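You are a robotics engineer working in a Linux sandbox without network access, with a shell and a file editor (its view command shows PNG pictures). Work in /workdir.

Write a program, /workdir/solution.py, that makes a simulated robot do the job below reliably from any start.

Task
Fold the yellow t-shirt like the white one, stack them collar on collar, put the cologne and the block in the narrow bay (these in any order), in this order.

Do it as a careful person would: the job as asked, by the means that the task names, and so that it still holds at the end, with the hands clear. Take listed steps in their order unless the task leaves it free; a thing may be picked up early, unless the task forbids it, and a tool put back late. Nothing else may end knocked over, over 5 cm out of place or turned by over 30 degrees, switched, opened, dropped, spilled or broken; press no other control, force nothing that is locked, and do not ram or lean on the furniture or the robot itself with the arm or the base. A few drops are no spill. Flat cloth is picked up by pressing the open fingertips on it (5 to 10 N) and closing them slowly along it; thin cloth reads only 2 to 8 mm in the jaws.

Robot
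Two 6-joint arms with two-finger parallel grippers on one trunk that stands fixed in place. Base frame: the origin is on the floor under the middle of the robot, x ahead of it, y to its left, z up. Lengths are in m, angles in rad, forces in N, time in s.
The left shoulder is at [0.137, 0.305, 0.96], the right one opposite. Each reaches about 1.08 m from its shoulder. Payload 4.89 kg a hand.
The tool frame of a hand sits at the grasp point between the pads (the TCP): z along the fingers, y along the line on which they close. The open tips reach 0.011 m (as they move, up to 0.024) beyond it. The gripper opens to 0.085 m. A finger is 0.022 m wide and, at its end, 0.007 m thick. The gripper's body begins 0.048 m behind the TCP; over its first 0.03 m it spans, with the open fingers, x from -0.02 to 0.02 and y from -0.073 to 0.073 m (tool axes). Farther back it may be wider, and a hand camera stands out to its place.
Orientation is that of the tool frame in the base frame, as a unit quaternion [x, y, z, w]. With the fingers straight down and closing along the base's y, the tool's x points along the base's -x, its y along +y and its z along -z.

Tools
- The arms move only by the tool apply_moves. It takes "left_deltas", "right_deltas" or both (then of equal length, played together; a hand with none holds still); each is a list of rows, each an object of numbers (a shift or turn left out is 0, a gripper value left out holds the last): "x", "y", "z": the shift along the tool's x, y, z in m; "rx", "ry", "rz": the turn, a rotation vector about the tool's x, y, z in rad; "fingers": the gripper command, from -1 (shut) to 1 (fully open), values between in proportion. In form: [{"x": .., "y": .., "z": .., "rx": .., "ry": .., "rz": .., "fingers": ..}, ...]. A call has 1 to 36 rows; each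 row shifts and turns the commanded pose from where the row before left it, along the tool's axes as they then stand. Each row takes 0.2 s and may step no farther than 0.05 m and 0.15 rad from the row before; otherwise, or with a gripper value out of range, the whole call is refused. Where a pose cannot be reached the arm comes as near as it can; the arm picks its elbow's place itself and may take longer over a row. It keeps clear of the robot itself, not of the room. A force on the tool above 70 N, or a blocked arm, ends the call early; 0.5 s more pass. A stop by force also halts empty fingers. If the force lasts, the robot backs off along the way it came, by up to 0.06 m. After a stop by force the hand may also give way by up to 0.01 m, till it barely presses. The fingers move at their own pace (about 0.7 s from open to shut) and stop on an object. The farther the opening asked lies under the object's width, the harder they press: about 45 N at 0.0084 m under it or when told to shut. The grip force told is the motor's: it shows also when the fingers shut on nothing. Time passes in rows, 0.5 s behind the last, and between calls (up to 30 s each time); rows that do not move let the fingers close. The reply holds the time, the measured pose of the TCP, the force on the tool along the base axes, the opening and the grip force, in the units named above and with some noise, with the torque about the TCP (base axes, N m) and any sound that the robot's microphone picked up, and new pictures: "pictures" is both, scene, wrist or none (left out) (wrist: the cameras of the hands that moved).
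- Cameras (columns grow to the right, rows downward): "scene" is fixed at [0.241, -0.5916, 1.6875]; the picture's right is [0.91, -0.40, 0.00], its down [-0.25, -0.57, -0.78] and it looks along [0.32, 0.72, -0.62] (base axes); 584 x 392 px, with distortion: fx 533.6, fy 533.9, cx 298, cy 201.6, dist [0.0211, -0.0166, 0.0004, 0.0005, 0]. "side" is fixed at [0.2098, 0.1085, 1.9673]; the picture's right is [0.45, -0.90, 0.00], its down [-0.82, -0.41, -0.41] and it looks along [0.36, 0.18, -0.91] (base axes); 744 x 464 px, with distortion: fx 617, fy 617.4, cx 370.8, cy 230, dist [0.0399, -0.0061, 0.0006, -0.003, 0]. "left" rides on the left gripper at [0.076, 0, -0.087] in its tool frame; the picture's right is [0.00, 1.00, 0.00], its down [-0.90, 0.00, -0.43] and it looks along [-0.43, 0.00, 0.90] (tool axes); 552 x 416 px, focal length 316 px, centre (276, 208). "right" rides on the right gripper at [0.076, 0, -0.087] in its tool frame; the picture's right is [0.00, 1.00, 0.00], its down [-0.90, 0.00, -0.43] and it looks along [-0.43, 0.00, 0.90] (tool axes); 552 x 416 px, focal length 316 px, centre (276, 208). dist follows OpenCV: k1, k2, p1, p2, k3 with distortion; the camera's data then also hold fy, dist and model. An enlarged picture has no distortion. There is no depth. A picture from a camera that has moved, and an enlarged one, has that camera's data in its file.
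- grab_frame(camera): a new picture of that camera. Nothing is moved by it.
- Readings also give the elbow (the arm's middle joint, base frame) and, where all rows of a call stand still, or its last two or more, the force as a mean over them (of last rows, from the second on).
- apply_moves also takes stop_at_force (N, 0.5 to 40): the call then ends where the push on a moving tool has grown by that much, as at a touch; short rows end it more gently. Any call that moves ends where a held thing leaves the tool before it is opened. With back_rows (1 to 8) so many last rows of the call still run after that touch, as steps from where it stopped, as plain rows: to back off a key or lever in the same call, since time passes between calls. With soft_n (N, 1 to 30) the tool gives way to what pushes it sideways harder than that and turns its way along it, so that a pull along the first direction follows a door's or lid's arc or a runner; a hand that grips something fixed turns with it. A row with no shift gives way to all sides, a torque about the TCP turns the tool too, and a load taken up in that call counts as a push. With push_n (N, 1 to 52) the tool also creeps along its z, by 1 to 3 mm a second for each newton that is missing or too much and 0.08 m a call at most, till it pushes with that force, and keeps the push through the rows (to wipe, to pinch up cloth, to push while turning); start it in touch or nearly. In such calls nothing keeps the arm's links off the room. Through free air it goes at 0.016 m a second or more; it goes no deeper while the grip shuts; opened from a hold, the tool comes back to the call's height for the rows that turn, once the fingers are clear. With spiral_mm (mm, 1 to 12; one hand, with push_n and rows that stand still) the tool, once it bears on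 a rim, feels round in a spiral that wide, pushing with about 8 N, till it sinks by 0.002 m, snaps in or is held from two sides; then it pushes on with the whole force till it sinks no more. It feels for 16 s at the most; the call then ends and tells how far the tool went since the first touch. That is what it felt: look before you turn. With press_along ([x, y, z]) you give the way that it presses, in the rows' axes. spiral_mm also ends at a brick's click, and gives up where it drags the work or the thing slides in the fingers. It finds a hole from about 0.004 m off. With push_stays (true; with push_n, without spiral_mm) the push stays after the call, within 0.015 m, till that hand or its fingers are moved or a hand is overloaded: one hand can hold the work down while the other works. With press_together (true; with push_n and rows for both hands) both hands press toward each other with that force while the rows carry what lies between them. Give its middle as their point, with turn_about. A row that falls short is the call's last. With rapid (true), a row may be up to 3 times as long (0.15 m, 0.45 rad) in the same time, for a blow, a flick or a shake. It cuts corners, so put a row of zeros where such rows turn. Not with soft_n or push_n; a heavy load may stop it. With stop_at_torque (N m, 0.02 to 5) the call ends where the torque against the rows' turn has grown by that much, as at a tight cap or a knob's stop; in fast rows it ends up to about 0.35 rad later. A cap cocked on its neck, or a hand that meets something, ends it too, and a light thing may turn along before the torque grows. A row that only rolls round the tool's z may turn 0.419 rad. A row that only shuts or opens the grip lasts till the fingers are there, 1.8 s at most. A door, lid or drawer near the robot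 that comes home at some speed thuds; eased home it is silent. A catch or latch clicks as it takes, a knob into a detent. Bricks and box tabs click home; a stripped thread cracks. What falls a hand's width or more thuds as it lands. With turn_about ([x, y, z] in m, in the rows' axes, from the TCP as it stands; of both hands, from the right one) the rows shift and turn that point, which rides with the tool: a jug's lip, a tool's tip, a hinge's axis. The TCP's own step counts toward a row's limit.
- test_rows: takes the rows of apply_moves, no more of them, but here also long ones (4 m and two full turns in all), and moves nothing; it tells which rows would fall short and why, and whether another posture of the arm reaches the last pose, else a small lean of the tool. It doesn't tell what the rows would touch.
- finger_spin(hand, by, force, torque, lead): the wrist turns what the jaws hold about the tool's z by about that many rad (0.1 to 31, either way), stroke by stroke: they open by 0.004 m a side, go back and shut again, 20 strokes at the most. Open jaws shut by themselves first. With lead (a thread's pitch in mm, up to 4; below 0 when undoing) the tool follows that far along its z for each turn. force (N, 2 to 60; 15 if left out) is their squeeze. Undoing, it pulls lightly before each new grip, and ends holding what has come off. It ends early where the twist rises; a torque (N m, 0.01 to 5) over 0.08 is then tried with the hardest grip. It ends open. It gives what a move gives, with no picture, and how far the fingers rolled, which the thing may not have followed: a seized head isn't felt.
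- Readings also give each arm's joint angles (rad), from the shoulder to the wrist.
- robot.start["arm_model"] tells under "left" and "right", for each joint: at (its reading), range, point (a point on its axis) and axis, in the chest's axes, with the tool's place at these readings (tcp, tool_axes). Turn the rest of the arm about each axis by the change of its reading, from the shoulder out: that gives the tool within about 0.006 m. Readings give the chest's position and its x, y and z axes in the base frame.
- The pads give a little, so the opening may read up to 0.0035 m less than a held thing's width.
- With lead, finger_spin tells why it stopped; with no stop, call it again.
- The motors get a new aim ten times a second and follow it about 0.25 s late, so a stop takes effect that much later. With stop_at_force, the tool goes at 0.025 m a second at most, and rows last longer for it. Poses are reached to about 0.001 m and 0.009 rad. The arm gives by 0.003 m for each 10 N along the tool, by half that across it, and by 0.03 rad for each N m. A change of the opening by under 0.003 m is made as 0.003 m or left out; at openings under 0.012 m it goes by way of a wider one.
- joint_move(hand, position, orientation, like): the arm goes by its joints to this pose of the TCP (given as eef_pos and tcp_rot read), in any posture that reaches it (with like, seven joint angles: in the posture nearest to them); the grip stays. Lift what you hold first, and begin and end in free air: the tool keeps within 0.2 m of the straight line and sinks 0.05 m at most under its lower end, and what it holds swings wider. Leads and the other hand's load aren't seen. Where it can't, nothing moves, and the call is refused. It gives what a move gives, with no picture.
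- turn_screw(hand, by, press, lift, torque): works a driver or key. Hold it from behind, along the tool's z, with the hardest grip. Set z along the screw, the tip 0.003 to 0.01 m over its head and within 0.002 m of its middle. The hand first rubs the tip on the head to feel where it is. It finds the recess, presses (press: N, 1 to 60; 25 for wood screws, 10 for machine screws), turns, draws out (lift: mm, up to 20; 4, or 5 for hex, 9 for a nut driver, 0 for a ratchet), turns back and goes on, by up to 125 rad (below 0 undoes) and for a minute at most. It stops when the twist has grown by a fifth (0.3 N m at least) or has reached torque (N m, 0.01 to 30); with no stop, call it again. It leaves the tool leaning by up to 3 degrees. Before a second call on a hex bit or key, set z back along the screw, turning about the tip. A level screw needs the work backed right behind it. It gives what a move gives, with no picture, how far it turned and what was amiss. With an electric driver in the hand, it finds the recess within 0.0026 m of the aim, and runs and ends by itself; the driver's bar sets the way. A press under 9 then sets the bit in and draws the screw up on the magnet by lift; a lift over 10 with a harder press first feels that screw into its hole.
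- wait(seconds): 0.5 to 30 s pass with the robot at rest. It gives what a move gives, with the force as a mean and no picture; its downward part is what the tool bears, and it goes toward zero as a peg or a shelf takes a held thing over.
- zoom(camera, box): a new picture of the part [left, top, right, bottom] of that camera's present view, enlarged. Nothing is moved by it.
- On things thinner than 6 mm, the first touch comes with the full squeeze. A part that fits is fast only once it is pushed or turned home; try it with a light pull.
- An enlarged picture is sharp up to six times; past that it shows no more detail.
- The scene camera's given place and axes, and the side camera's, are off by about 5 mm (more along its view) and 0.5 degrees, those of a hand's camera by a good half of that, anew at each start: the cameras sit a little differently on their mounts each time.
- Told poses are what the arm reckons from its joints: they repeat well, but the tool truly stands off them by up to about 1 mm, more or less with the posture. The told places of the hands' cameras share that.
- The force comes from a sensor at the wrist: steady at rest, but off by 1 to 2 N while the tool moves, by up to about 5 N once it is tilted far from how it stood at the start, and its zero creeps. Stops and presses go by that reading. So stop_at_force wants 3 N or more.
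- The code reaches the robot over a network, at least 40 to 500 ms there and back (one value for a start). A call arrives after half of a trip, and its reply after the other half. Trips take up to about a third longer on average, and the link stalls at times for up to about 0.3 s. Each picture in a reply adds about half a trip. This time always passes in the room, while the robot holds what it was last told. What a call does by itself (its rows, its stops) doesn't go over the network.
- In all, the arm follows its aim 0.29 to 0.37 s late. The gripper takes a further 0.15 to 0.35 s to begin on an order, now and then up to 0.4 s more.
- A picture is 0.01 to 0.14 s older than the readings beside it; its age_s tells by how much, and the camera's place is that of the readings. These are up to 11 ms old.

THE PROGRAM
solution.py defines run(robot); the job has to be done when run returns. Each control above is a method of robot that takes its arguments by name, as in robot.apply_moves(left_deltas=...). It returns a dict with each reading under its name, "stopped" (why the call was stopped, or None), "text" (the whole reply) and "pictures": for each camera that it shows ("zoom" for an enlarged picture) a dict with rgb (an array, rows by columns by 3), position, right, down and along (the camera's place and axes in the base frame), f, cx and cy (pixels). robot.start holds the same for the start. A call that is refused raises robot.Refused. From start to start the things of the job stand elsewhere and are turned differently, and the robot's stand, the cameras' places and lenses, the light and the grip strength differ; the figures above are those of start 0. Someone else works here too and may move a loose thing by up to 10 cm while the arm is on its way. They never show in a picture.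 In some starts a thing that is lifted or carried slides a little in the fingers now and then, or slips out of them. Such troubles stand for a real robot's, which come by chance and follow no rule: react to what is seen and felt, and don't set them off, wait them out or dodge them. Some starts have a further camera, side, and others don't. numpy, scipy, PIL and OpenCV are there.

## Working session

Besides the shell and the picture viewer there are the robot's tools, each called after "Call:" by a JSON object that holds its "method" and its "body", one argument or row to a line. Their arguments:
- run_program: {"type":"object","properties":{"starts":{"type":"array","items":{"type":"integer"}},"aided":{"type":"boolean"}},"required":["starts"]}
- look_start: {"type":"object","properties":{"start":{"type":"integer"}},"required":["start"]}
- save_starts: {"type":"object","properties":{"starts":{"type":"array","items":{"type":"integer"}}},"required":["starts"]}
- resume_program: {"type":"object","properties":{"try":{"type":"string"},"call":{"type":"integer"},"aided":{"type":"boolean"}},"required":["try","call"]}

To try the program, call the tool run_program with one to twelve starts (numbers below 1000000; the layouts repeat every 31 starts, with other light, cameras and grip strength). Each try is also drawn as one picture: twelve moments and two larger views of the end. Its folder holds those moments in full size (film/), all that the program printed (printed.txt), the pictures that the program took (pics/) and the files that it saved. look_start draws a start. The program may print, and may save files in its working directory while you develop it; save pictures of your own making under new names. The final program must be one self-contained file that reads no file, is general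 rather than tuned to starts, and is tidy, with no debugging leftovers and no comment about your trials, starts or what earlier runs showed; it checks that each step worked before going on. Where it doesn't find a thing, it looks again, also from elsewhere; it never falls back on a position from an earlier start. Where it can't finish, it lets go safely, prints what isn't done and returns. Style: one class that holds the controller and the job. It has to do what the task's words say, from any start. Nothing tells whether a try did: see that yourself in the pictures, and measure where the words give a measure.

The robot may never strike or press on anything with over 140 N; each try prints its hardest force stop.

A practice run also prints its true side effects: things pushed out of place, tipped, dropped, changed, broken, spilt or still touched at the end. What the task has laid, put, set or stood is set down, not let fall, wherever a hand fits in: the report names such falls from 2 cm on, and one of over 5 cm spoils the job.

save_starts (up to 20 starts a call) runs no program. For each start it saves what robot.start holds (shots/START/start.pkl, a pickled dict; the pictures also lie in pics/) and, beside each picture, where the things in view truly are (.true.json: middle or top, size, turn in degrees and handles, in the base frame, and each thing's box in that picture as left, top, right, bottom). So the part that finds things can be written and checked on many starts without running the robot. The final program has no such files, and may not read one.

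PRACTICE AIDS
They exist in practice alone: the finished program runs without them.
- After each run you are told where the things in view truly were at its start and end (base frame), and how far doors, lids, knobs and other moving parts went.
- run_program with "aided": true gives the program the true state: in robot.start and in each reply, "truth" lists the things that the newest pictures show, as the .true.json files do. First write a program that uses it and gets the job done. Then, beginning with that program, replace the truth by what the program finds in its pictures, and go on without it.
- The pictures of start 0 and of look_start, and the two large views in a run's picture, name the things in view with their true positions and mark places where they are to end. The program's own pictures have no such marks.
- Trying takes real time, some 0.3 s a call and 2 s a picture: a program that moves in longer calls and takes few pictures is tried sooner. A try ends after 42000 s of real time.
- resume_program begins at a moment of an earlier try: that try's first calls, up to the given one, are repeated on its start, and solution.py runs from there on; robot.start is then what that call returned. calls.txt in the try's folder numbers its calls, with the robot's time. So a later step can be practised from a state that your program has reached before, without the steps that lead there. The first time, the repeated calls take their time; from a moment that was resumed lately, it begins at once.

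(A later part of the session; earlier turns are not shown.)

```bash
cd /workdir; wc -l src/*; cat src/a_core.py
```

```text
   417 src/a_core.py
   347 src/b_see.py
   362 src/c_things.py
   134 src/ca_tray.py
   471 src/d_cloth.py
   103 src/e_open.py
   148 src/f_fold.py
    69 src/g_job.py
     4 src/z_run.py
  2055 total
"""Fold the yellow t-shirt, stack it on the white one and put cologne and block into the narrow bay."""
import contextlib
import itertools

import cv2
import numpy as np
from scipy import ndimage, optimize, spatial
from scipy.spatial.transform import Rotation

HANDS = ('left', 'right')
UP = np.array([0.0, 0.0, 1.0])
TIP = 0.024                      # the shut fingertips reach this far beyond the TCP
OPEN = 0.085
MOST_LEAN, MOST_ROLL = 1.4, 2.75
CAMERA = np.array([0.076, 0.0, -0.087])
FINGERS_DOWN = np.diag([-1.0, 1.0, -1.0])
TRAY_HEIGHT, TRAY_FLOOR, PILE_HEIGHT, STACK_HEIGHT = 0.034, 0.004, 0.022, 0.07
BLOCK_SIDE = 0.04
BOTTLE_RADIUS, BOTTLE_MIDDLE, BOTTLE_HEIGHT = 0.018, 0.033, 0.09
BOTTLE = [(BOTTLE_RADIUS, 0.002), (BOTTLE_RADIUS, 0.056), (0.014, 0.065), (0.0108, 0.068)]     # rings: (radius, height)
LABEL = (0.009, 0.052)
CAP = [BOTTLE[-1], (BOTTLE[-1][0], BOTTLE_HEIGHT)]
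MOST_MOVES = 32                  # so many times the shirt is handled before the job is given up
FELL_SHORT = 'a hand fell short'
MAP_STEP = 0.001
STITCH = 0.035                   # how much darker a row of stitches is than the cloth beside it

# Half of the flat shirt's outline (along from the hem, across from the middle), and the edges between its points.
PATTERN = np.array([(0.0, 0.0), (0.0, 0.149), (0.253, 0.152), (0.244, 0.187), (0.331, 0.243), (0.403, 0.135),
                    (0.44, 0.054), (0.427, 0.03), (0.423, 0.0)])
EDGES = ('hem', 'side', 'armpit', 'cuff', 'sleeve', 'shoulder', 'collar', 'collar')
PRINT = np.array([0.292, 0.0])   # the middle of the print on the front
HALFWAY = 0.22                   # the shirt is folded in two this far from the hem,
CREASE = 0.087                   # and its sides are folded under along lines this far from the middle
SIDE_GRIPS = (0.145, 0.018)      # such a line is held at these distances from the first fold
LONGEST = 0.52                   # from a cuff to the far corner of the hem
PLEAT = 0.018                    # a pinch draws this much cloth into the jaws from either side
SHAPES = dict(flat=(PATTERN, EDGES), halved=(np.array([(HALFWAY, 0.0), (HALFWAY, 0.15), *PATTERN[2:]]), ('fold', *EDGES[1:])))
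LEVELS = dict(flat=0.006, halved=0.016, folded=0.04)     # heights over the table at which these shapes are mapped

# Ways to hang the shirt between the hands: the likely and the longest span, the length that hangs down, and half
# of the outline that it covers once it is laid down, from the middle between the hands. One of the pairs of places
# 'next' should then lie within 'reach' of the hands. 'finish' is the end of the way down: (way left, height).
PLAIN_FINISH = [(0.13, 0.17), (0.02, 0.045), (0.0, 0.015)]
CORNER_HOLD = dict(span=0.37, longest=0.5, hang=0.31, half=[(0.02, 0.22), (-0.2, 0.2), (-0.3, 0.08)],
                   next=[[(-0.28, -0.05), (-0.28, 0.05)]], reach=1.04, finish=PLAIN_FINISH)
SHOULDER_HOLD = dict(span=0.28, longest=0.4, hang=0.385, half=(PATTERN[1:7] - [0.38, 0])[::-1],
                     next=[[(-0.175, 0.135), (-0.175, -0.135)]], reach=0.97, finish=PLAIN_FINISH)
HEM_HOLD = dict(span=0.23, longest=0.31, hang=0.425, half=[0.015, 0] - PATTERN[1:7] * [1, -1],
                next=[[(-0.19, 0.135), (-0.19, -0.135)]], reach=0.97, finish=PLAIN_FINISH)
HALF_HOLD = dict(span=0.27, longest=0.32, hang=0.225, half=[HALFWAY + PLEAT, 0] - SHAPES['halved'][0][1:7] * [1, -1],
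                 next=[[(PLEAT - grip, y) for grip in SIDE_GRIPS] for y in (CREASE, -CREASE)], reach=0.97,
                 finish=[(0.13, 0.125), (0.05, 0.05), (0.015, 0.02)])

# The way of the hands over the pile: (across, height). It lays one side down, turns back and ends with the other.
SIDE_LAY = [(0.085, 0.33), (-0.03, 0.24), (-0.114, 0.195), (-0.073, 0.164), (0.0, 0.07), (0.053, 0.029), (0.069, 0.019)]


class Failed(Exception):
    """A step could not be done."""


class Slipped(Exception):
    """A hand has lost its hold on the cloth."""


def unit(v):
    v = np.asarray(v, float)
    return v / np.maximum(np.linalg.norm(v, axis=-1, keepdims=True), 1e-9)


def heading(angle):
    return np.stack([np.cos(angle), np.sin(angle)], -1)


def angle_of(v):
    return np.arctan2(v[..., 1], v[..., 0])


def left_of(v):
    return np.stack([-v[..., 1], v[..., 0]], -1)


def wrap(angle):
    return (angle + np.pi) % (2 * np.pi) - np.pi


def length(v):
    return np.linalg.norm(v, axis=-1)


def at_height(xy, z):
    xy = np.asarray(xy, float)
    return np.concatenate([xy, np.broadcast_to(z, xy.shape[:-1])[..., None]], -1)


def other_than(hand):
    return HANDS[1 - HANDS.index(hand)]


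def disc(radius):
    return cv2.getStructuringElement(cv2.MORPH_ELLIPSE, (2 * int(radius) + 1,) * 2)


def morph(mask, operation, radius):
    return cv2.morphologyEx(mask.astype(np.uint8), operation, disc(radius)) > 0


def largest(mask):
    count, labels, stats, _ = cv2.connectedComponentsWithStats(mask.astype(np.uint8))
    return labels == 1 + np.argmax(stats[1:, cv2.CC_STAT_AREA]) if count > 1 else mask & False


class Job:
    """Controller and job.

    A hand pose is the vector [x, y, z, yaw, lean x, lean y, opening]: the place of the fingertips, the way
    that the hand camera faces, the lean of the fingers away from straight down, and the opening of the jaws.
    """

    def __init__(self, robot):
        self.robot = robot
        self.state = robot.start
        self.arms = {hand: self.measure_arm(hand) for hand in HANDS}
        self.opening = {hand: self.state[hand + '_grip_width'] for hand in HANDS}
        self.baseline = unit(self.arms['left']['base'] - self.arms['right']['base'])[:2]
        self.z = 0.75
        self.table = self.tray = self.pile = self.bay = None
        self.things, self.gains = {}, {}
        self.shirt_at = self.shirt_outline = self.twist = None
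        self.tray_home, self.tray_aside, self.tray_drawn = None, None, False
        self.shape, self.holds, self.let_go_at, self.moves = 'flat', [], [], 0

    def note(self, text):
        print('%6.1f s: %s' % (self.state['clock'], text), flush=True)

    # ---------------------------------------------------------------- kinematics

    def measure_arm(self, hand):
        """Link lengths and joint ranges from the robot's own arm model."""
        model, joints = self.state['arm_model'][hand], [0, 1, 3, 4, 5, 6]
        point = np.array(model['point'])[joints] + self.state['chest position']
        axis = np.array(model['axis'])[joints]
        tcp = np.array(model['tcp']) + self.state['chest position']
        return dict(base=point[0], side=-np.sign(axis[0][2]), limits=np.array(model['range'])[joints],
                    upper=length(np.cross(point[2] - point[1], axis[1])),
                    fore=length(np.cross(point[3] - point[2], axis[1])),
                    offset=(point[4] - point[0]) @ axis[1], wrist=abs((point[5] - point[4]) @ axis[4]),
                    tool=abs((tcp - point[4]) @ axis[5]))

    @staticmethod
    def frame(pose):
        """TCP position and rotation matrix of one pose or of an array of poses."""
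        flat = np.reshape(pose, (-1, 7))
        swing = Rotation.from_rotvec(at_height(-left_of(flat[:, 4:6]), 0.0))
        turn = (swing * Rotation.from_rotvec(flat[:, 3:4] * UP)).as_matrix() @ FINGERS_DOWN
        turn = turn.reshape(np.shape(pose)[:-1] + (3, 3))
        return pose[..., :3] - TIP * turn[..., 2], turn

    def bearing(self, hand, point):
        return angle_of(np.asarray(point)[..., :2] - self.arms[hand]['base'][:2])

    def distance(self, hand, point):
        return length(np.asarray(point)[..., :2] - self.arms[hand]['base'][:2])

    def neutral(self, hand, point):
        """The yaw at which the wrist is in the middle of its range."""
        return self.bearing(hand, point) - np.arcsin(self.arms[hand]['offset'] / np.maximum(self.distance(hand, point), 0.2))

    def pose(self, hand, point, yaw, tilt=0.0, opening=None):
        """A pose that is tilted about the jaws' line; the yaw is unwound to lie within the wrist's range."""
        middle = self.neutral(hand, point)
        return np.array([*point, middle + wrap(yaw - middle), *(tilt * heading(yaw)),
                         self.opening[hand] if opening is None else opening])

    def now(self, hand):
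        """The measured pose of a hand."""
        turn = Rotation.from_quat(self.state[hand + '_tcp_rot'])
        along = turn.apply(UP)
        lean = unit(along[:2]) * np.arccos(np.clip(-along[2], -1, 1))
        facing = (Rotation.from_rotvec(at_height(left_of(lean), 0.0)) * turn).apply([-1.0, 0, 0])
        point = np.array(self.state[hand + '_eef_pos']) + TIP * along
        rolled = self.neutral(hand, point) + self.arms[hand]['side'] * self.state[hand + '_joint angles'][-1]
        return np.array([*point, rolled + wrap(angle_of(facing) - rolled), *lean, self.opening[hand]])

    def joints(self, hand, pose):
        """Joint angles, spare reach, and the chain shoulder, elbow, wrists, TCP, camera."""
        arm = self.arms[hand]
        tcp, turn = self.frame(pose)
        along, across = turn[..., 2], turn[..., 0]
        centre = tcp - arm['tool'] * along
        radius = np.maximum(self.distance(hand, centre), abs(arm['offset']) + 1e-6)
        azimuth = self.bearing(hand, centre) - np.arcsin(arm['offset'] / radius)
        out, normal = at_height(heading(azimuth), 0.0), at_height(left_of(heading(azimuth)), 0.0)
        hinge = unit(np.cross(along, normal))
        wrist = centre - arm['wrist'] * hinge
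        far, high = ((wrist - arm['base']) * out).sum(-1), wrist[..., 2] - arm['base'][2]
        span = np.hypot(far, high)
        upper, fore = arm['upper'], arm['fore']
        bend = np.arccos(np.clip((span ** 2 - upper ** 2 - fore ** 2) / (2 * upper * fore), -1, 1))
        lift = np.arctan2(far, high) - np.arctan2(fore * np.sin(bend), upper + fore * np.cos(bend))
        pitch = lift + bend - np.arctan2((hinge * out).sum(-1), hinge[..., 2]) + np.pi / 2
        roll = np.arctan2((np.cross(hinge, across) * along).sum(-1), -(hinge * across).sum(-1))
        angles = np.stack([-arm['side'] * azimuth, lift, bend, (pitch + 1.3) % (2 * np.pi) - 1.3,
                           np.arccos(np.clip(-arm['side'] * (along * normal).sum(-1), -1, 1)),
                           arm['side'] * roll], -1)
        shoulder = arm['base'] + arm['offset'] * normal
        elbow = arm['base'] + upper * (out * np.sin(lift)[..., None] + UP * np.cos(lift)[..., None])
        chain = [shoulder, elbow + arm['offset'] * normal, elbow, wrist - arm['offset'] * normal, wrist, centre,
                 tcp - 0.05 * along, tcp + turn @ CAMERA]
        return angles, upper + fore - span, np.stack(chain, -2)

    def leeway(self, hand, pose):
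        """Spare reach at these poses (-1 where a joint's range or the table is in the way), and whether they keep off the wall."""
        angles, spare, chain = self.joints(hand, pose)
        limits = self.arms[hand]['limits']
        good = ((angles > limits[:, 0] + 0.12) & (angles < limits[:, 1] - 0.12)).all(-1) & (np.sin(angles[..., 4]) > 0.45)
        good &= abs(pose[..., 3] - self.neutral(hand, pose) - self.arms[hand]['side'] * angles[..., 5]) < 2.0
        good &= (chain[..., 3:6, 2].min(-1) > self.z + 0.125) & (chain[..., 7, 2] > self.z + 0.042) & (length(pose[..., 4:6]) < MOST_LEAN)
        off_wall = not self.table or self.on_table(chain[..., :2])[..., 1].max(-1) < self.table['size'][1] - 0.075
        return np.where(good, spare, -1.0), off_wall

    def feasible(self, hand, pose, least=0.008):
        """Whether the arm reaches these poses and keeps off the table and the wall behind it."""
        spare, off_wall = self.leeway(hand, pose)
        return (spare >= least) & off_wall

    def leaned(self, hand, poses, least=0.008):
        """How far each pose must lean away from the shoulder to be feasible, or else to come nearest to that."""
        amounts = np.arange(0.0, MOST_LEAN, 0.05)
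        trials = np.repeat(poses[..., None, :], len(amounts), -2)
        trials[..., 4:6] += heading(self.bearing(hand, poses))[..., None, :] * amounts[:, None]
        spare, off_wall = self.leeway(hand, trials)
        return amounts[(np.minimum(spare, least) + ((spare >= least) & off_wall)).argmax(-1)]

    def within_reach(self, hand, pose):
        """The pose with as much outward lean as it needs."""
        pose = np.array(pose, float)
        pose[4:6] += heading(self.bearing(hand, pose)) * self.leaned(hand, pose)
        return pose

    def body(self, hand, pose):
        """Points along the links of an arm."""
        chain = self.joints(hand, pose)[2]
        steps = np.linspace(0, 1, 8)[:, None]
        return np.concatenate([chain[..., None, i, :] * (1 - steps) + chain[..., None, i + 1, :] * steps
                               for i in range(chain.shape[-2] - 1)], -2)

    def arm_gap(self, poses):
        """Room between the two arms, less what the robot keeps free round its links, for each pair of poses."""
        one, other = (self.body(hand, poses[hand]) for hand in HANDS)
        radii = np.repeat([0.135, 0.06, 0.065, 0.05, 0.05, 0.045, 0.035], 8)
        return np.min([(length(one[..., i:i + 8, None, :] - other[..., None, :, :]) - radii).min((-1, -2)) - radii[i]
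                       for i in range(0, len(radii), 8)], 0)

    def passes_idle(self, hand, poses):
        """Whether one arm keeps clear of the other one's home."""
        idle = other_than(hand)
        return self.arm_gap({hand: poses, idle: self.home(idle)}) > 0.01

    def keep_apart(self, dense):
        """Lean the hands outward where the arms would come too close: that draws a wrist back and lifts an elbow."""
        need = {hand: np.zeros(len(dense[hand])) for hand in HANDS}

        def with_lean(hand, amounts):
            return dense[hand] + np.pad(heading(self.bearing(hand, dense[hand])) * amounts[:, None], ((0, 0), (4, 1)))

        for _ in range(16):
            now = {hand: with_lean(hand, need[hand]) for hand in HANDS}
            gap = self.arm_gap(now)
            if gap[1:].min(initial=1) >= 0.005:
                break
            gains = []
            for hand in HANDS:
                trial = with_lean(hand, need[hand] + 0.1)
                allowed = self.feasible(hand, trial, 0.0) & (gap < 0.005)
                gains.append((self.arm_gap({**now, hand: trial}) - gap) * allowed)
            for i, hand in enumerate(HANDS):
                need[hand] += 0.1 * ((np.argmax(gains, 0) == i) & (gains[i] > 0.001))
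        for hand in HANDS:
            spare = np.maximum(MOST_LEAN - length(dense[hand][:, 4:6]), 0)
            dense[hand] = with_lean(hand, np.minimum(self.ramped(need[hand]), spare))

    # ---------------------------------------------------------------- motion

    def read(self, reply):
        if 'left_eef_pos' in reply:
            self.state = reply
        return reply

    def move(self, paths, speed=0.24, rest=0, **options):
        """Play lists of poses (equally many for each hand) and return why the motion was stopped, if it was."""
        ends = {hand: [self.now(hand)] + [np.asarray(p, float) for p in path] for hand, path in paths.items()}
        dense = {hand: [ends[hand][0]] for hand in paths}
        for leg in range(len(next(iter(paths.values())))):
            count = 1
            for hand in paths:
                a, b = ends[hand][leg:leg + 2]
                count = max(count, length(self.frame(b)[0] - self.frame(a)[0]) / (0.2 * speed),
                            np.hypot(b[3] - a[3], length(b[4:6] - a[4:6])) / 0.135, abs(b[6] - a[6]) / 0.03)
            for hand in paths:
                dense[hand] += list(np.linspace(*ends[hand][leg:leg + 2], int(np.ceil(count - 0.02)) + 1)[1:])
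        dense = {hand: self.keep_in_reach(hand, np.array(poses)) for hand, poses in dense.items()}
        if len(dense) == 2:
            self.keep_apart(dense)
        rows, places = self.rows(dense)
        places += places[-1:] * rest
        for first in range(0, len(places), 36):
            batch = {hand + '_deltas': (rows[hand] + [{}] * rest)[first:first + 36] for hand in paths}
            reply = self.read(self.robot.apply_moves(**batch, **options))
            short = any(length(reply[hand + '_eef_pos'] - place) > 0.03 for hand, place in places[:first + 36][-1].items())
            stop = reply['stopped'] or (FELL_SHORT if short else None)
            for hand in paths:
                told = [(row['fingers'] + 1) / 2 * OPEN for row in batch[hand + '_deltas'] if 'fingers' in row]
                if told and not stop:
                    self.opening[hand] = told[-1]
                elif told:
                    self.opening[hand] = min(self.width(hand), told[-1] if reply[hand + '_finger_force'] > 5 else OPEN)
            if stop:
                return stop
        return None

    def keep_in_reach(self, hand, poses):
        """Add outward lean, smoothly, wherever a path would leave the arm's reach."""
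        need = self.ramped(self.leaned(hand, poses, 0.003))
        need = np.minimum(need, np.maximum(MOST_LEAN - length(poses[:, 4:6]), 0))
        poses[:, 4:6] += heading(self.bearing(hand, poses)) * need[:, None]
        return poses

    @staticmethod
    def ramped(need):
        """The least values along a path that cover the needs, change gently and begin at zero."""
        index = np.arange(len(need))
        return np.maximum((need * (index > 0) - 0.06 * abs(index[:, None] - index)).max(1), 0) * (index > 0)

    def rows(self, dense):
        """Rows for apply_moves and the TCPs' places after each; a step that is too long for one row is split."""
        frames = {hand: self.frame(poses) for hand, poses in dense.items()}
        rows, places = {hand: [] for hand in dense}, []
        for i in range(len(next(iter(dense.values()))) - 1):
            steps = {hand: (tcp[i + 1] - tcp[i], Rotation.from_matrix(turn[i].T @ turn[i + 1]).as_rotvec())
                     for hand, (tcp, turn) in frames.items()}
            parts = max(1, *(int(np.ceil(max(length(s) / 0.0498, length(t) / 0.149))) for s, t in steps.values()))
            places += [{hand: frames[hand][0][i] + shift * (part + 1) / parts for hand, (shift, _) in steps.items()} for part in range(parts)]
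            for hand, (shift, turn) in steps.items():
                for part in range(parts):
                    axes = frames[hand][1][i] @ Rotation.from_rotvec(turn * part / parts).as_matrix()
                    values = np.concatenate([axes.T @ shift, turn]) / parts
                    row = dict(zip(('x', 'y', 'z', 'rx', 'ry', 'rz'), map(float, values)))
                    if abs(dense[hand][i + 1, 6] - dense[hand][i, 6]) > 1e-5:
                        row['fingers'] = float(np.clip(2 * dense[hand][i + 1, 6] / OPEN - 1, -1, 1))
                    rows[hand].append(row)
        return rows, places

    @staticmethod
    def shifted(pose, by=(0, 0, 0), z=None, opening=None):
        pose = np.array(pose, float)
        pose[:len(by)] += by
        if z is not None:
            pose[2] = z
        if opening is not None:
            pose[6] = opening
        return pose

    def route(self, hand, goal, clearance=0.15):
        """Three poses that take a hand up, across and down to its goal."""
        start = self.now(hand)
        level = self.z + clearance
        return [self.within_reach(hand, self.shifted(start, z=level)) if start[2] < level - 0.01 else start,
                self.within_reach(hand, self.shifted(goal, z=level)) if goal[2] < level - 0.01 else goal, goal]

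    def home(self, hand):
        base = self.arms[hand]['base']
        return self.pose(hand, [base[0] + 0.36, base[1], self.z + 0.3], 0.0, opening=OPEN)

    def travel(self, goals, clearance=0.15):
        """Take empty hands to their goals through free air, an idle one home first; true if they got there."""
        self.go_home(set(HANDS) - set(goals))
        for direct in (True, False):
            if not self.move({hand: self.route(hand, goal, clearance) for hand, goal in goals.items()}):
                return True
            if direct:
                self.go_home(HANDS)
        return False

    def crowding(self, groups):
        """How close the arms come to each other if the hands go home in these groups, one after the other."""
        poses, total = {hand: self.now(hand) for hand in HANDS}, 0.0
        for group in groups:
            ways = {hand: [poses[hand], *self.route(hand, self.home(hand), 0.2)] for hand in group}
            ways = {hand: np.concatenate([np.linspace(*leg, 10) for leg in zip(way, way[1:])]) for hand, way in ways.items()}
            total += (np.maximum(0.03 - self.arm_gap({**poses, **ways}), 0) ** 2).sum()
            poses.update({hand: self.home(hand) for hand in group})
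        return total

    def go_home(self, hands):
        """Take hands home, along with a free one that is in their way; an arm that is stuck goes by its joints."""
        away = [hand for hand in HANDS if length((self.now(hand) - self.home(hand))[:6]) > 0.04]
        asked, free = [hand for hand in away if hand in hands], [hand for hand in away if hand in hands or not self.holds_cloth(hand)]
        if not asked:
            return
        for group in min([[asked], [free], *itertools.permutations([hand] for hand in free)], key=self.crowding):
            if self.move({hand: self.route(hand, self.home(hand), 0.2) for hand in group}):
                for hand in sorted(group, key=lambda hand: self.crowding([[hand]])):
                    tcp, turn = self.frame(self.home(hand))
                    with contextlib.suppress(self.robot.Refused):
                        self.read(self.robot.joint_move(hand=hand, position=tcp.tolist(),
                                                        orientation=Rotation.from_matrix(turn).as_quat().tolist(),
                                                        like=list(self.robot.start[hand + '_joint angles'])))

    def touch_down(self, hand, depth, force=5.0):
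        """Lower a hand by at most depth; true if it met something."""
        stop = self.move({hand: [self.shifted(self.now(hand), [0, 0, -depth])]}, speed=0.05, stop_at_force=force)
        return stop not in (None, FELL_SHORT)

    def width(self, hand):
        return self.state[hand + '_grip_width']
```

```bash
cd /workdir; cat src/g_job.py; cat src/z_run.py; cat dev/build.sh dev/mk.sh; cat dev/e16.py; cat dev/devjob.py
```

```text
    # ---------------------------------------------------------------- the job

    def in_tray(self, view):
        """Whether part of the shirt lies in the tray."""
        return (self.outside(self.tray, view['grid'][view['mask']]) < -0.01).mean() > 0.12

    def handle_shirt(self, view):
        """Do whatever brings the shirt, as it lies now, one step nearer to the stack."""
        patience = 1 + 0.15 * max(len(self.holds) - 3, 0)
        if self.shape == 'halved':
            fit = self.fit_pattern(view, 'halved')
            if self.halved_flaw(view, fit) <= 1 + 0.5 * self.moves / MOST_MOVES:
                return self.stack(view, fit)
            self.holds = []
            return self.shake_out(view)
        fit = self.fit_pattern(view)
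        if self.flat_flaw(view, fit) <= patience:
            return self.fold_in_half(view, fit)
        return self.open_further(view, fit)

    def fold_and_stack(self):
        """Work on the shirt until it lies neatly on the white one; true if it does."""
        self.see_shirt()
        self.make_room()
        self.clear_work_area()
        for self.moves in range(MOST_MOVES + 1):
            view = self.see_shirt()
            try:
                if self.in_tray(view) or self.shape == 'folded':
                    self.find_tray(self.tray['centre'], covered=True)
                    flaw = self.stack_flaw(view) if self.shape == 'folded' else np.inf
                    if flaw <= 1 or self.moves > MOST_MOVES - (4 if flaw > 1.3 else 12):
                        return flaw <= 1.12
                    self.draw_out(view)
                    self.holds = []
                elif self.moves == MOST_MOVES:
                    break
                elif self.notice_things(view['picture']):
                    self.clear_work_area()
                elif self.shape == 'flat' and self.tray_drawn:
                    self.tray_drawn = False
                    self.return_tray(self.tray_aside, False)
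                else:
                    self.handle_shirt(view)
            except Slipped:
                self.note('the hold on the shirt was lost')
                self.put_down()
        return False

    def run(self):
        """Do the job step by step and tell what is left undone."""
        steps = ['fold the yellow t-shirt and stack it on the white one', 'leave the tray in its place',
                 'put the cologne into the bay', 'put the block into the bay']
        done = []
        try:
            self.survey()
            done.append(self.fold_and_stack())
            done.append(self.return_tray(self.tray_home, self.outside(self.tray, self.shirt_at) < 0))
            self.fill_bay()
            done += [self.in_bay('cologne'), self.in_bay('block')]
        except (Failed, self.robot.Refused) as problem:
            self.note('stopping: %s' % problem)
            with contextlib.suppress(Failed, self.robot.Refused):
                self.put_down()
        with contextlib.suppress(self.robot.Refused):
            self.go_home(HANDS)
        left = [step for step, finished in itertools.zip_longest(steps, done) if not finished]
        self.note('not done: ' + '; '.join(left) if left else 'the job is done')


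def run(robot):
    Job(robot).run()
#!/bin/bash
# usage: build.sh [dev tail]
cd /workdir; cat src/[a-y]*_*.py ${1:-src/z_run.py} > solution.py; python3 -m py_compile solution.py
#!/bin/bash
cd /workdir; cat dev/devjob.py dev/$1.py > dev/tail.py; dev/build.sh dev/tail.py
class Full(Dev):
    stacks=0
    def see_shirt(s):
        if time.time()-s.t0>7200 and s.shape!='folded': raise Failed('real time is up')
        return Dev.see_shirt(s)
    def fold_onto_pile(s,plan):
        s.note('  order %d side %d'%(plan['order'],plan['side'])); s.side=plan['side']
        Dev.fold_onto_pile(s,plan)
    def stack_flaw(s,view):
        f=Dev.stack_flaw(s,view); s.stacks+=1
        if f<=1.5 and s.stacks==1:
            for along,across in((-0.09,s.side),(-0.09,-s.side),(-0.03,s.side),(0.04,s.side),(-0.02,-s.side)):
                place=s.pile['centre']+along*s.pile['along']+0.068*across*left_of(s.pile['along'])
                hand,pose=s.best_pinch(place,s.pile['along'],level=TRAY_HEIGHT+0.006,opening=0.025)
                s.travel({hand:s.shifted(pose,z=s.z+0.095)},0.11); s.touch_down(hand,0.07,4.0); z=s.now(hand)[2]-s.z
                s.move({hand:[s.shifted(s.now(hand),z=s.z+0.11)]}); s.snap(hand)
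                s.note('  pat %.2f %d z %.3f top %s'%(along,across,z,s.truth.get('yellow t-shirt',{}).get('top_z')))
            f=Dev.stack_flaw(s,s.see_shirt())
        if s.stacks==1 and time.time()-s.t0<3500 and int(1e4*abs(s.tray_home['centre'][0]))%3: s.note('  FORCED REDO'); return 9
        return f
def run(robot):
    j=Full(robot)
    try: j.run()
    except Exception: j.note(traceback.format_exc())


import time, pickle, traceback
np.set_printoptions(precision=3, suppress=True, linewidth=200)
class Counted:
    def __init__(s,r): s.r=r; s.n=0; s.start=r.start; s.Refused=r.Refused
    def __getattr__(s,k):
        f=getattr(s.r,k)
        def g(**a): s.n+=1; return f(**a)
        return g
class Dev(Job):
    def __init__(s, robot):
        s.t0=time.time(); s.truth={}; s.n=0; Job.__init__(s, Counted(robot)); s.read(robot.start)
    def read(s, reply):
        t=reply.get('truth')
        if t:
            for o in (t['things'] if isinstance(t,dict) else t): s.truth[o['name']]=o
        if reply.get('stopped') and 'as much as was asked' not in reply['stopped']: s.note('STOP '+reply['stopped'][:130]+' w %.0f %.0f'%(1000*reply['left_grip_width'],1000*reply['right_grip_width']))
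        if 'left_eef_pos' in reply and len(reply['text'].split('clock:')[0])>3 and not reply.get('stopped'): s.note('TEXT '+reply['text'].split('clock:')[0][:150])
        return Job.read(s, reply)
    def note(s, text):
        with open('log.txt','a') as f: f.write('%5.0f|%4.0f %s\n'%(s.state['clock'],time.time()-s.t0,text))
    film=()
    def shot(s,tag,at,size=0.3,cams=('scene','side')):
        for cam in cams:
            p=s.robot.start['pictures'].get(cam) or getattr(s,'fixed',{}).get(cam)
            if p is None: continue
            c=s.project(p,at); r=size*p['f']/length(at-p['position']); H,W=p['rgb'].shape[:2]
            box=[int(np.clip(c[0]-r,0,W-40)),int(np.clip(c[1]-r,0,H-40)),int(np.clip(c[0]+r,40,W)),int(np.clip(c[1]+r,40,H))]
            z=s.robot.zoom(camera=cam,box=box)['pictures']['zoom']; s.k=getattr(s,'k',0)+1; cv2.imwrite('shot%02d_%s_%s.png'%(s.k,tag,cam),z['rgb'][...,::-1])
    def move(s, paths, **kw):
        n=len(next(iter(paths.values())))
        if s.film and n==s.film[0] and all(s.opening[h]<0.001 for h in paths) and max(p[-2][2] for p in paths.values())<s.z+0.1:
            cuts=[0,*s.film[1:],n]; s.film=()
            for a,b in zip(cuts,cuts[1:]):
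                r=s.move({h:p[a:b] for h,p in paths.items()},**kw)
                at=np.mean([s.now(h)[:3] for h in paths],0); at[2]=(at[2]+s.z)/2; s.shot('n%d_%d'%(n,b),at,0.26,('scene',))
                if r: break
            return r
        r=Job.move(s, paths, **kw)
        if r=='a hand fell short': s.note('FELL SHORT '+' '.join('%s now %s want %s'%(h,s.now(h),np.array(paths[h][-1])) for h in paths)+' | '+' '.join(str(s.now(h)) for h in HANDS))
        if not r:
            for h in paths:
                e=length(s.now(h)[:3]-paths[h][-1][:3])
                if e>0.012: s.note('  off by %.3f %s at %s'%(e,h,paths[h][-1]))
        return r
    def pinch(s, poses, *a, **k):
        r=Job.pinch(s, poses, *a, **k); s.note('  pinch '+' '.join('%s z%.0f t%.1f w%.0f F%.0f'%(h[0],1000*(s.now(h)[2]-s.z),length(s.now(h)[4:6]),1000*s.width(h),s.state[h+'_force'][2]) for h in poses)); return r
    def see_shirt(s):
        v=Job.see_shirt(s); s.n+=1; y=s.truth.get('yellow t-shirt')
        pickle.dump(dict(centre=v['grid'].mean((0,1)),rgb=np.clip(v['rgb'],0,255).astype(np.uint8),mask=np.packbits(v['mask']),truth=y,table=s.table,tray=s.tray,pile=s.pile,bay=s.bay,gains=s.gains,call=s.robot.n,things=s.things,z=s.z,clock=s.state['clock'],shape=s.shape,holds=s.holds,moves=s.moves,tray_home=s.tray_home,tray_aside=s.tray_aside,tray_drawn=s.tray_drawn),open('see%02d.pkl'%s.n,'wb'))
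        s.note('  see%02d area %.4f %s call %d'%(s.n,v['mask'].sum()*1e-6,(y['lies_open'],y['top_z']) if y else '',s.robot.n)); return v
    def put_down(s):
        s.note('  widths %.1f %.1f z %.2f %.2f'%(1000*s.width('left'),1000*s.width('right'),s.now('left')[2]-s.z,s.now('right')[2]-s.z)); s.film=(); Job.put_down(s)
    def worst(s,**f):
        s.note('  '+s.shape+': '+' '.join('%s %.2f'%kv for kv in f.items())); return max(f.values())
    def fit_pattern(s,v,shape='flat'):
        F=Job.fit_pattern(s,v,shape); s.note('  fit %s %.2f %s'%(shape,F['score'],'P' if v['print'] is not None else 'u' if v['face_up'] else '-')); return F
    def find_thing(s,name,*a):
        Job.find_thing(s,name,*a); t=s.things[name]; T=s.truth.get(name)
        s.note('  %s at %s %s q%.2f'%(name,t['place'],'LYING %.2f'%t['yaw'] if t['lying'] else '',t['quality'])+(' err %s tilt %s'%((t['place']-T['centre'][:2]),T.get('tilt')) if T else ''))
    def report(s):
        T=s.truth
        for n,t in s.things.items():
            if n in T: print('   ',n,t['place'],'err',t['place']-T[n]['centre'][:2],'tilt',T[n]['tilt'])
        if 'narrow bay' in T: print('    bay err',s.bay['centre']-T['narrow bay']['top'][:2],s.bay['size'],'pile err',s.pile['centre']-T['folded white t-shirt']['centre'][:2],s.pile['size'],'%.1f'%(np.degrees(angle_of(s.pile['along']))-T['narrow bay']['yaw']),'table',s.table['corner'],s.table['size'])
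    def restore(s, f):
        d=pickle.load(open('/workdir/runs/'+f+'.pkl','rb'))
        for k in('table','tray','pile','bay','things','z','gains'): setattr(s,k,d[k])
        n=d['rgb'].shape[0]; grid=s.grid(d['centre'],n*MAP_STEP+1e-6,MAP_STEP); mask=np.unpackbits(d['mask'])[:n*n].reshape(n,n)>0
        s.shirt_at=grid[mask].mean(0); s.robot.n=d['call']; s.n=int(f[-2:])
        for k in('shape','holds','moves','tray_home','tray_aside','tray_drawn'): setattr(s,k,d.get(k,getattr(s,k)))
        v=s.describe(grid,d['rgb'].astype(np.float32),mask); s.shirt_outline=v['outline'][::4]
        return v
```

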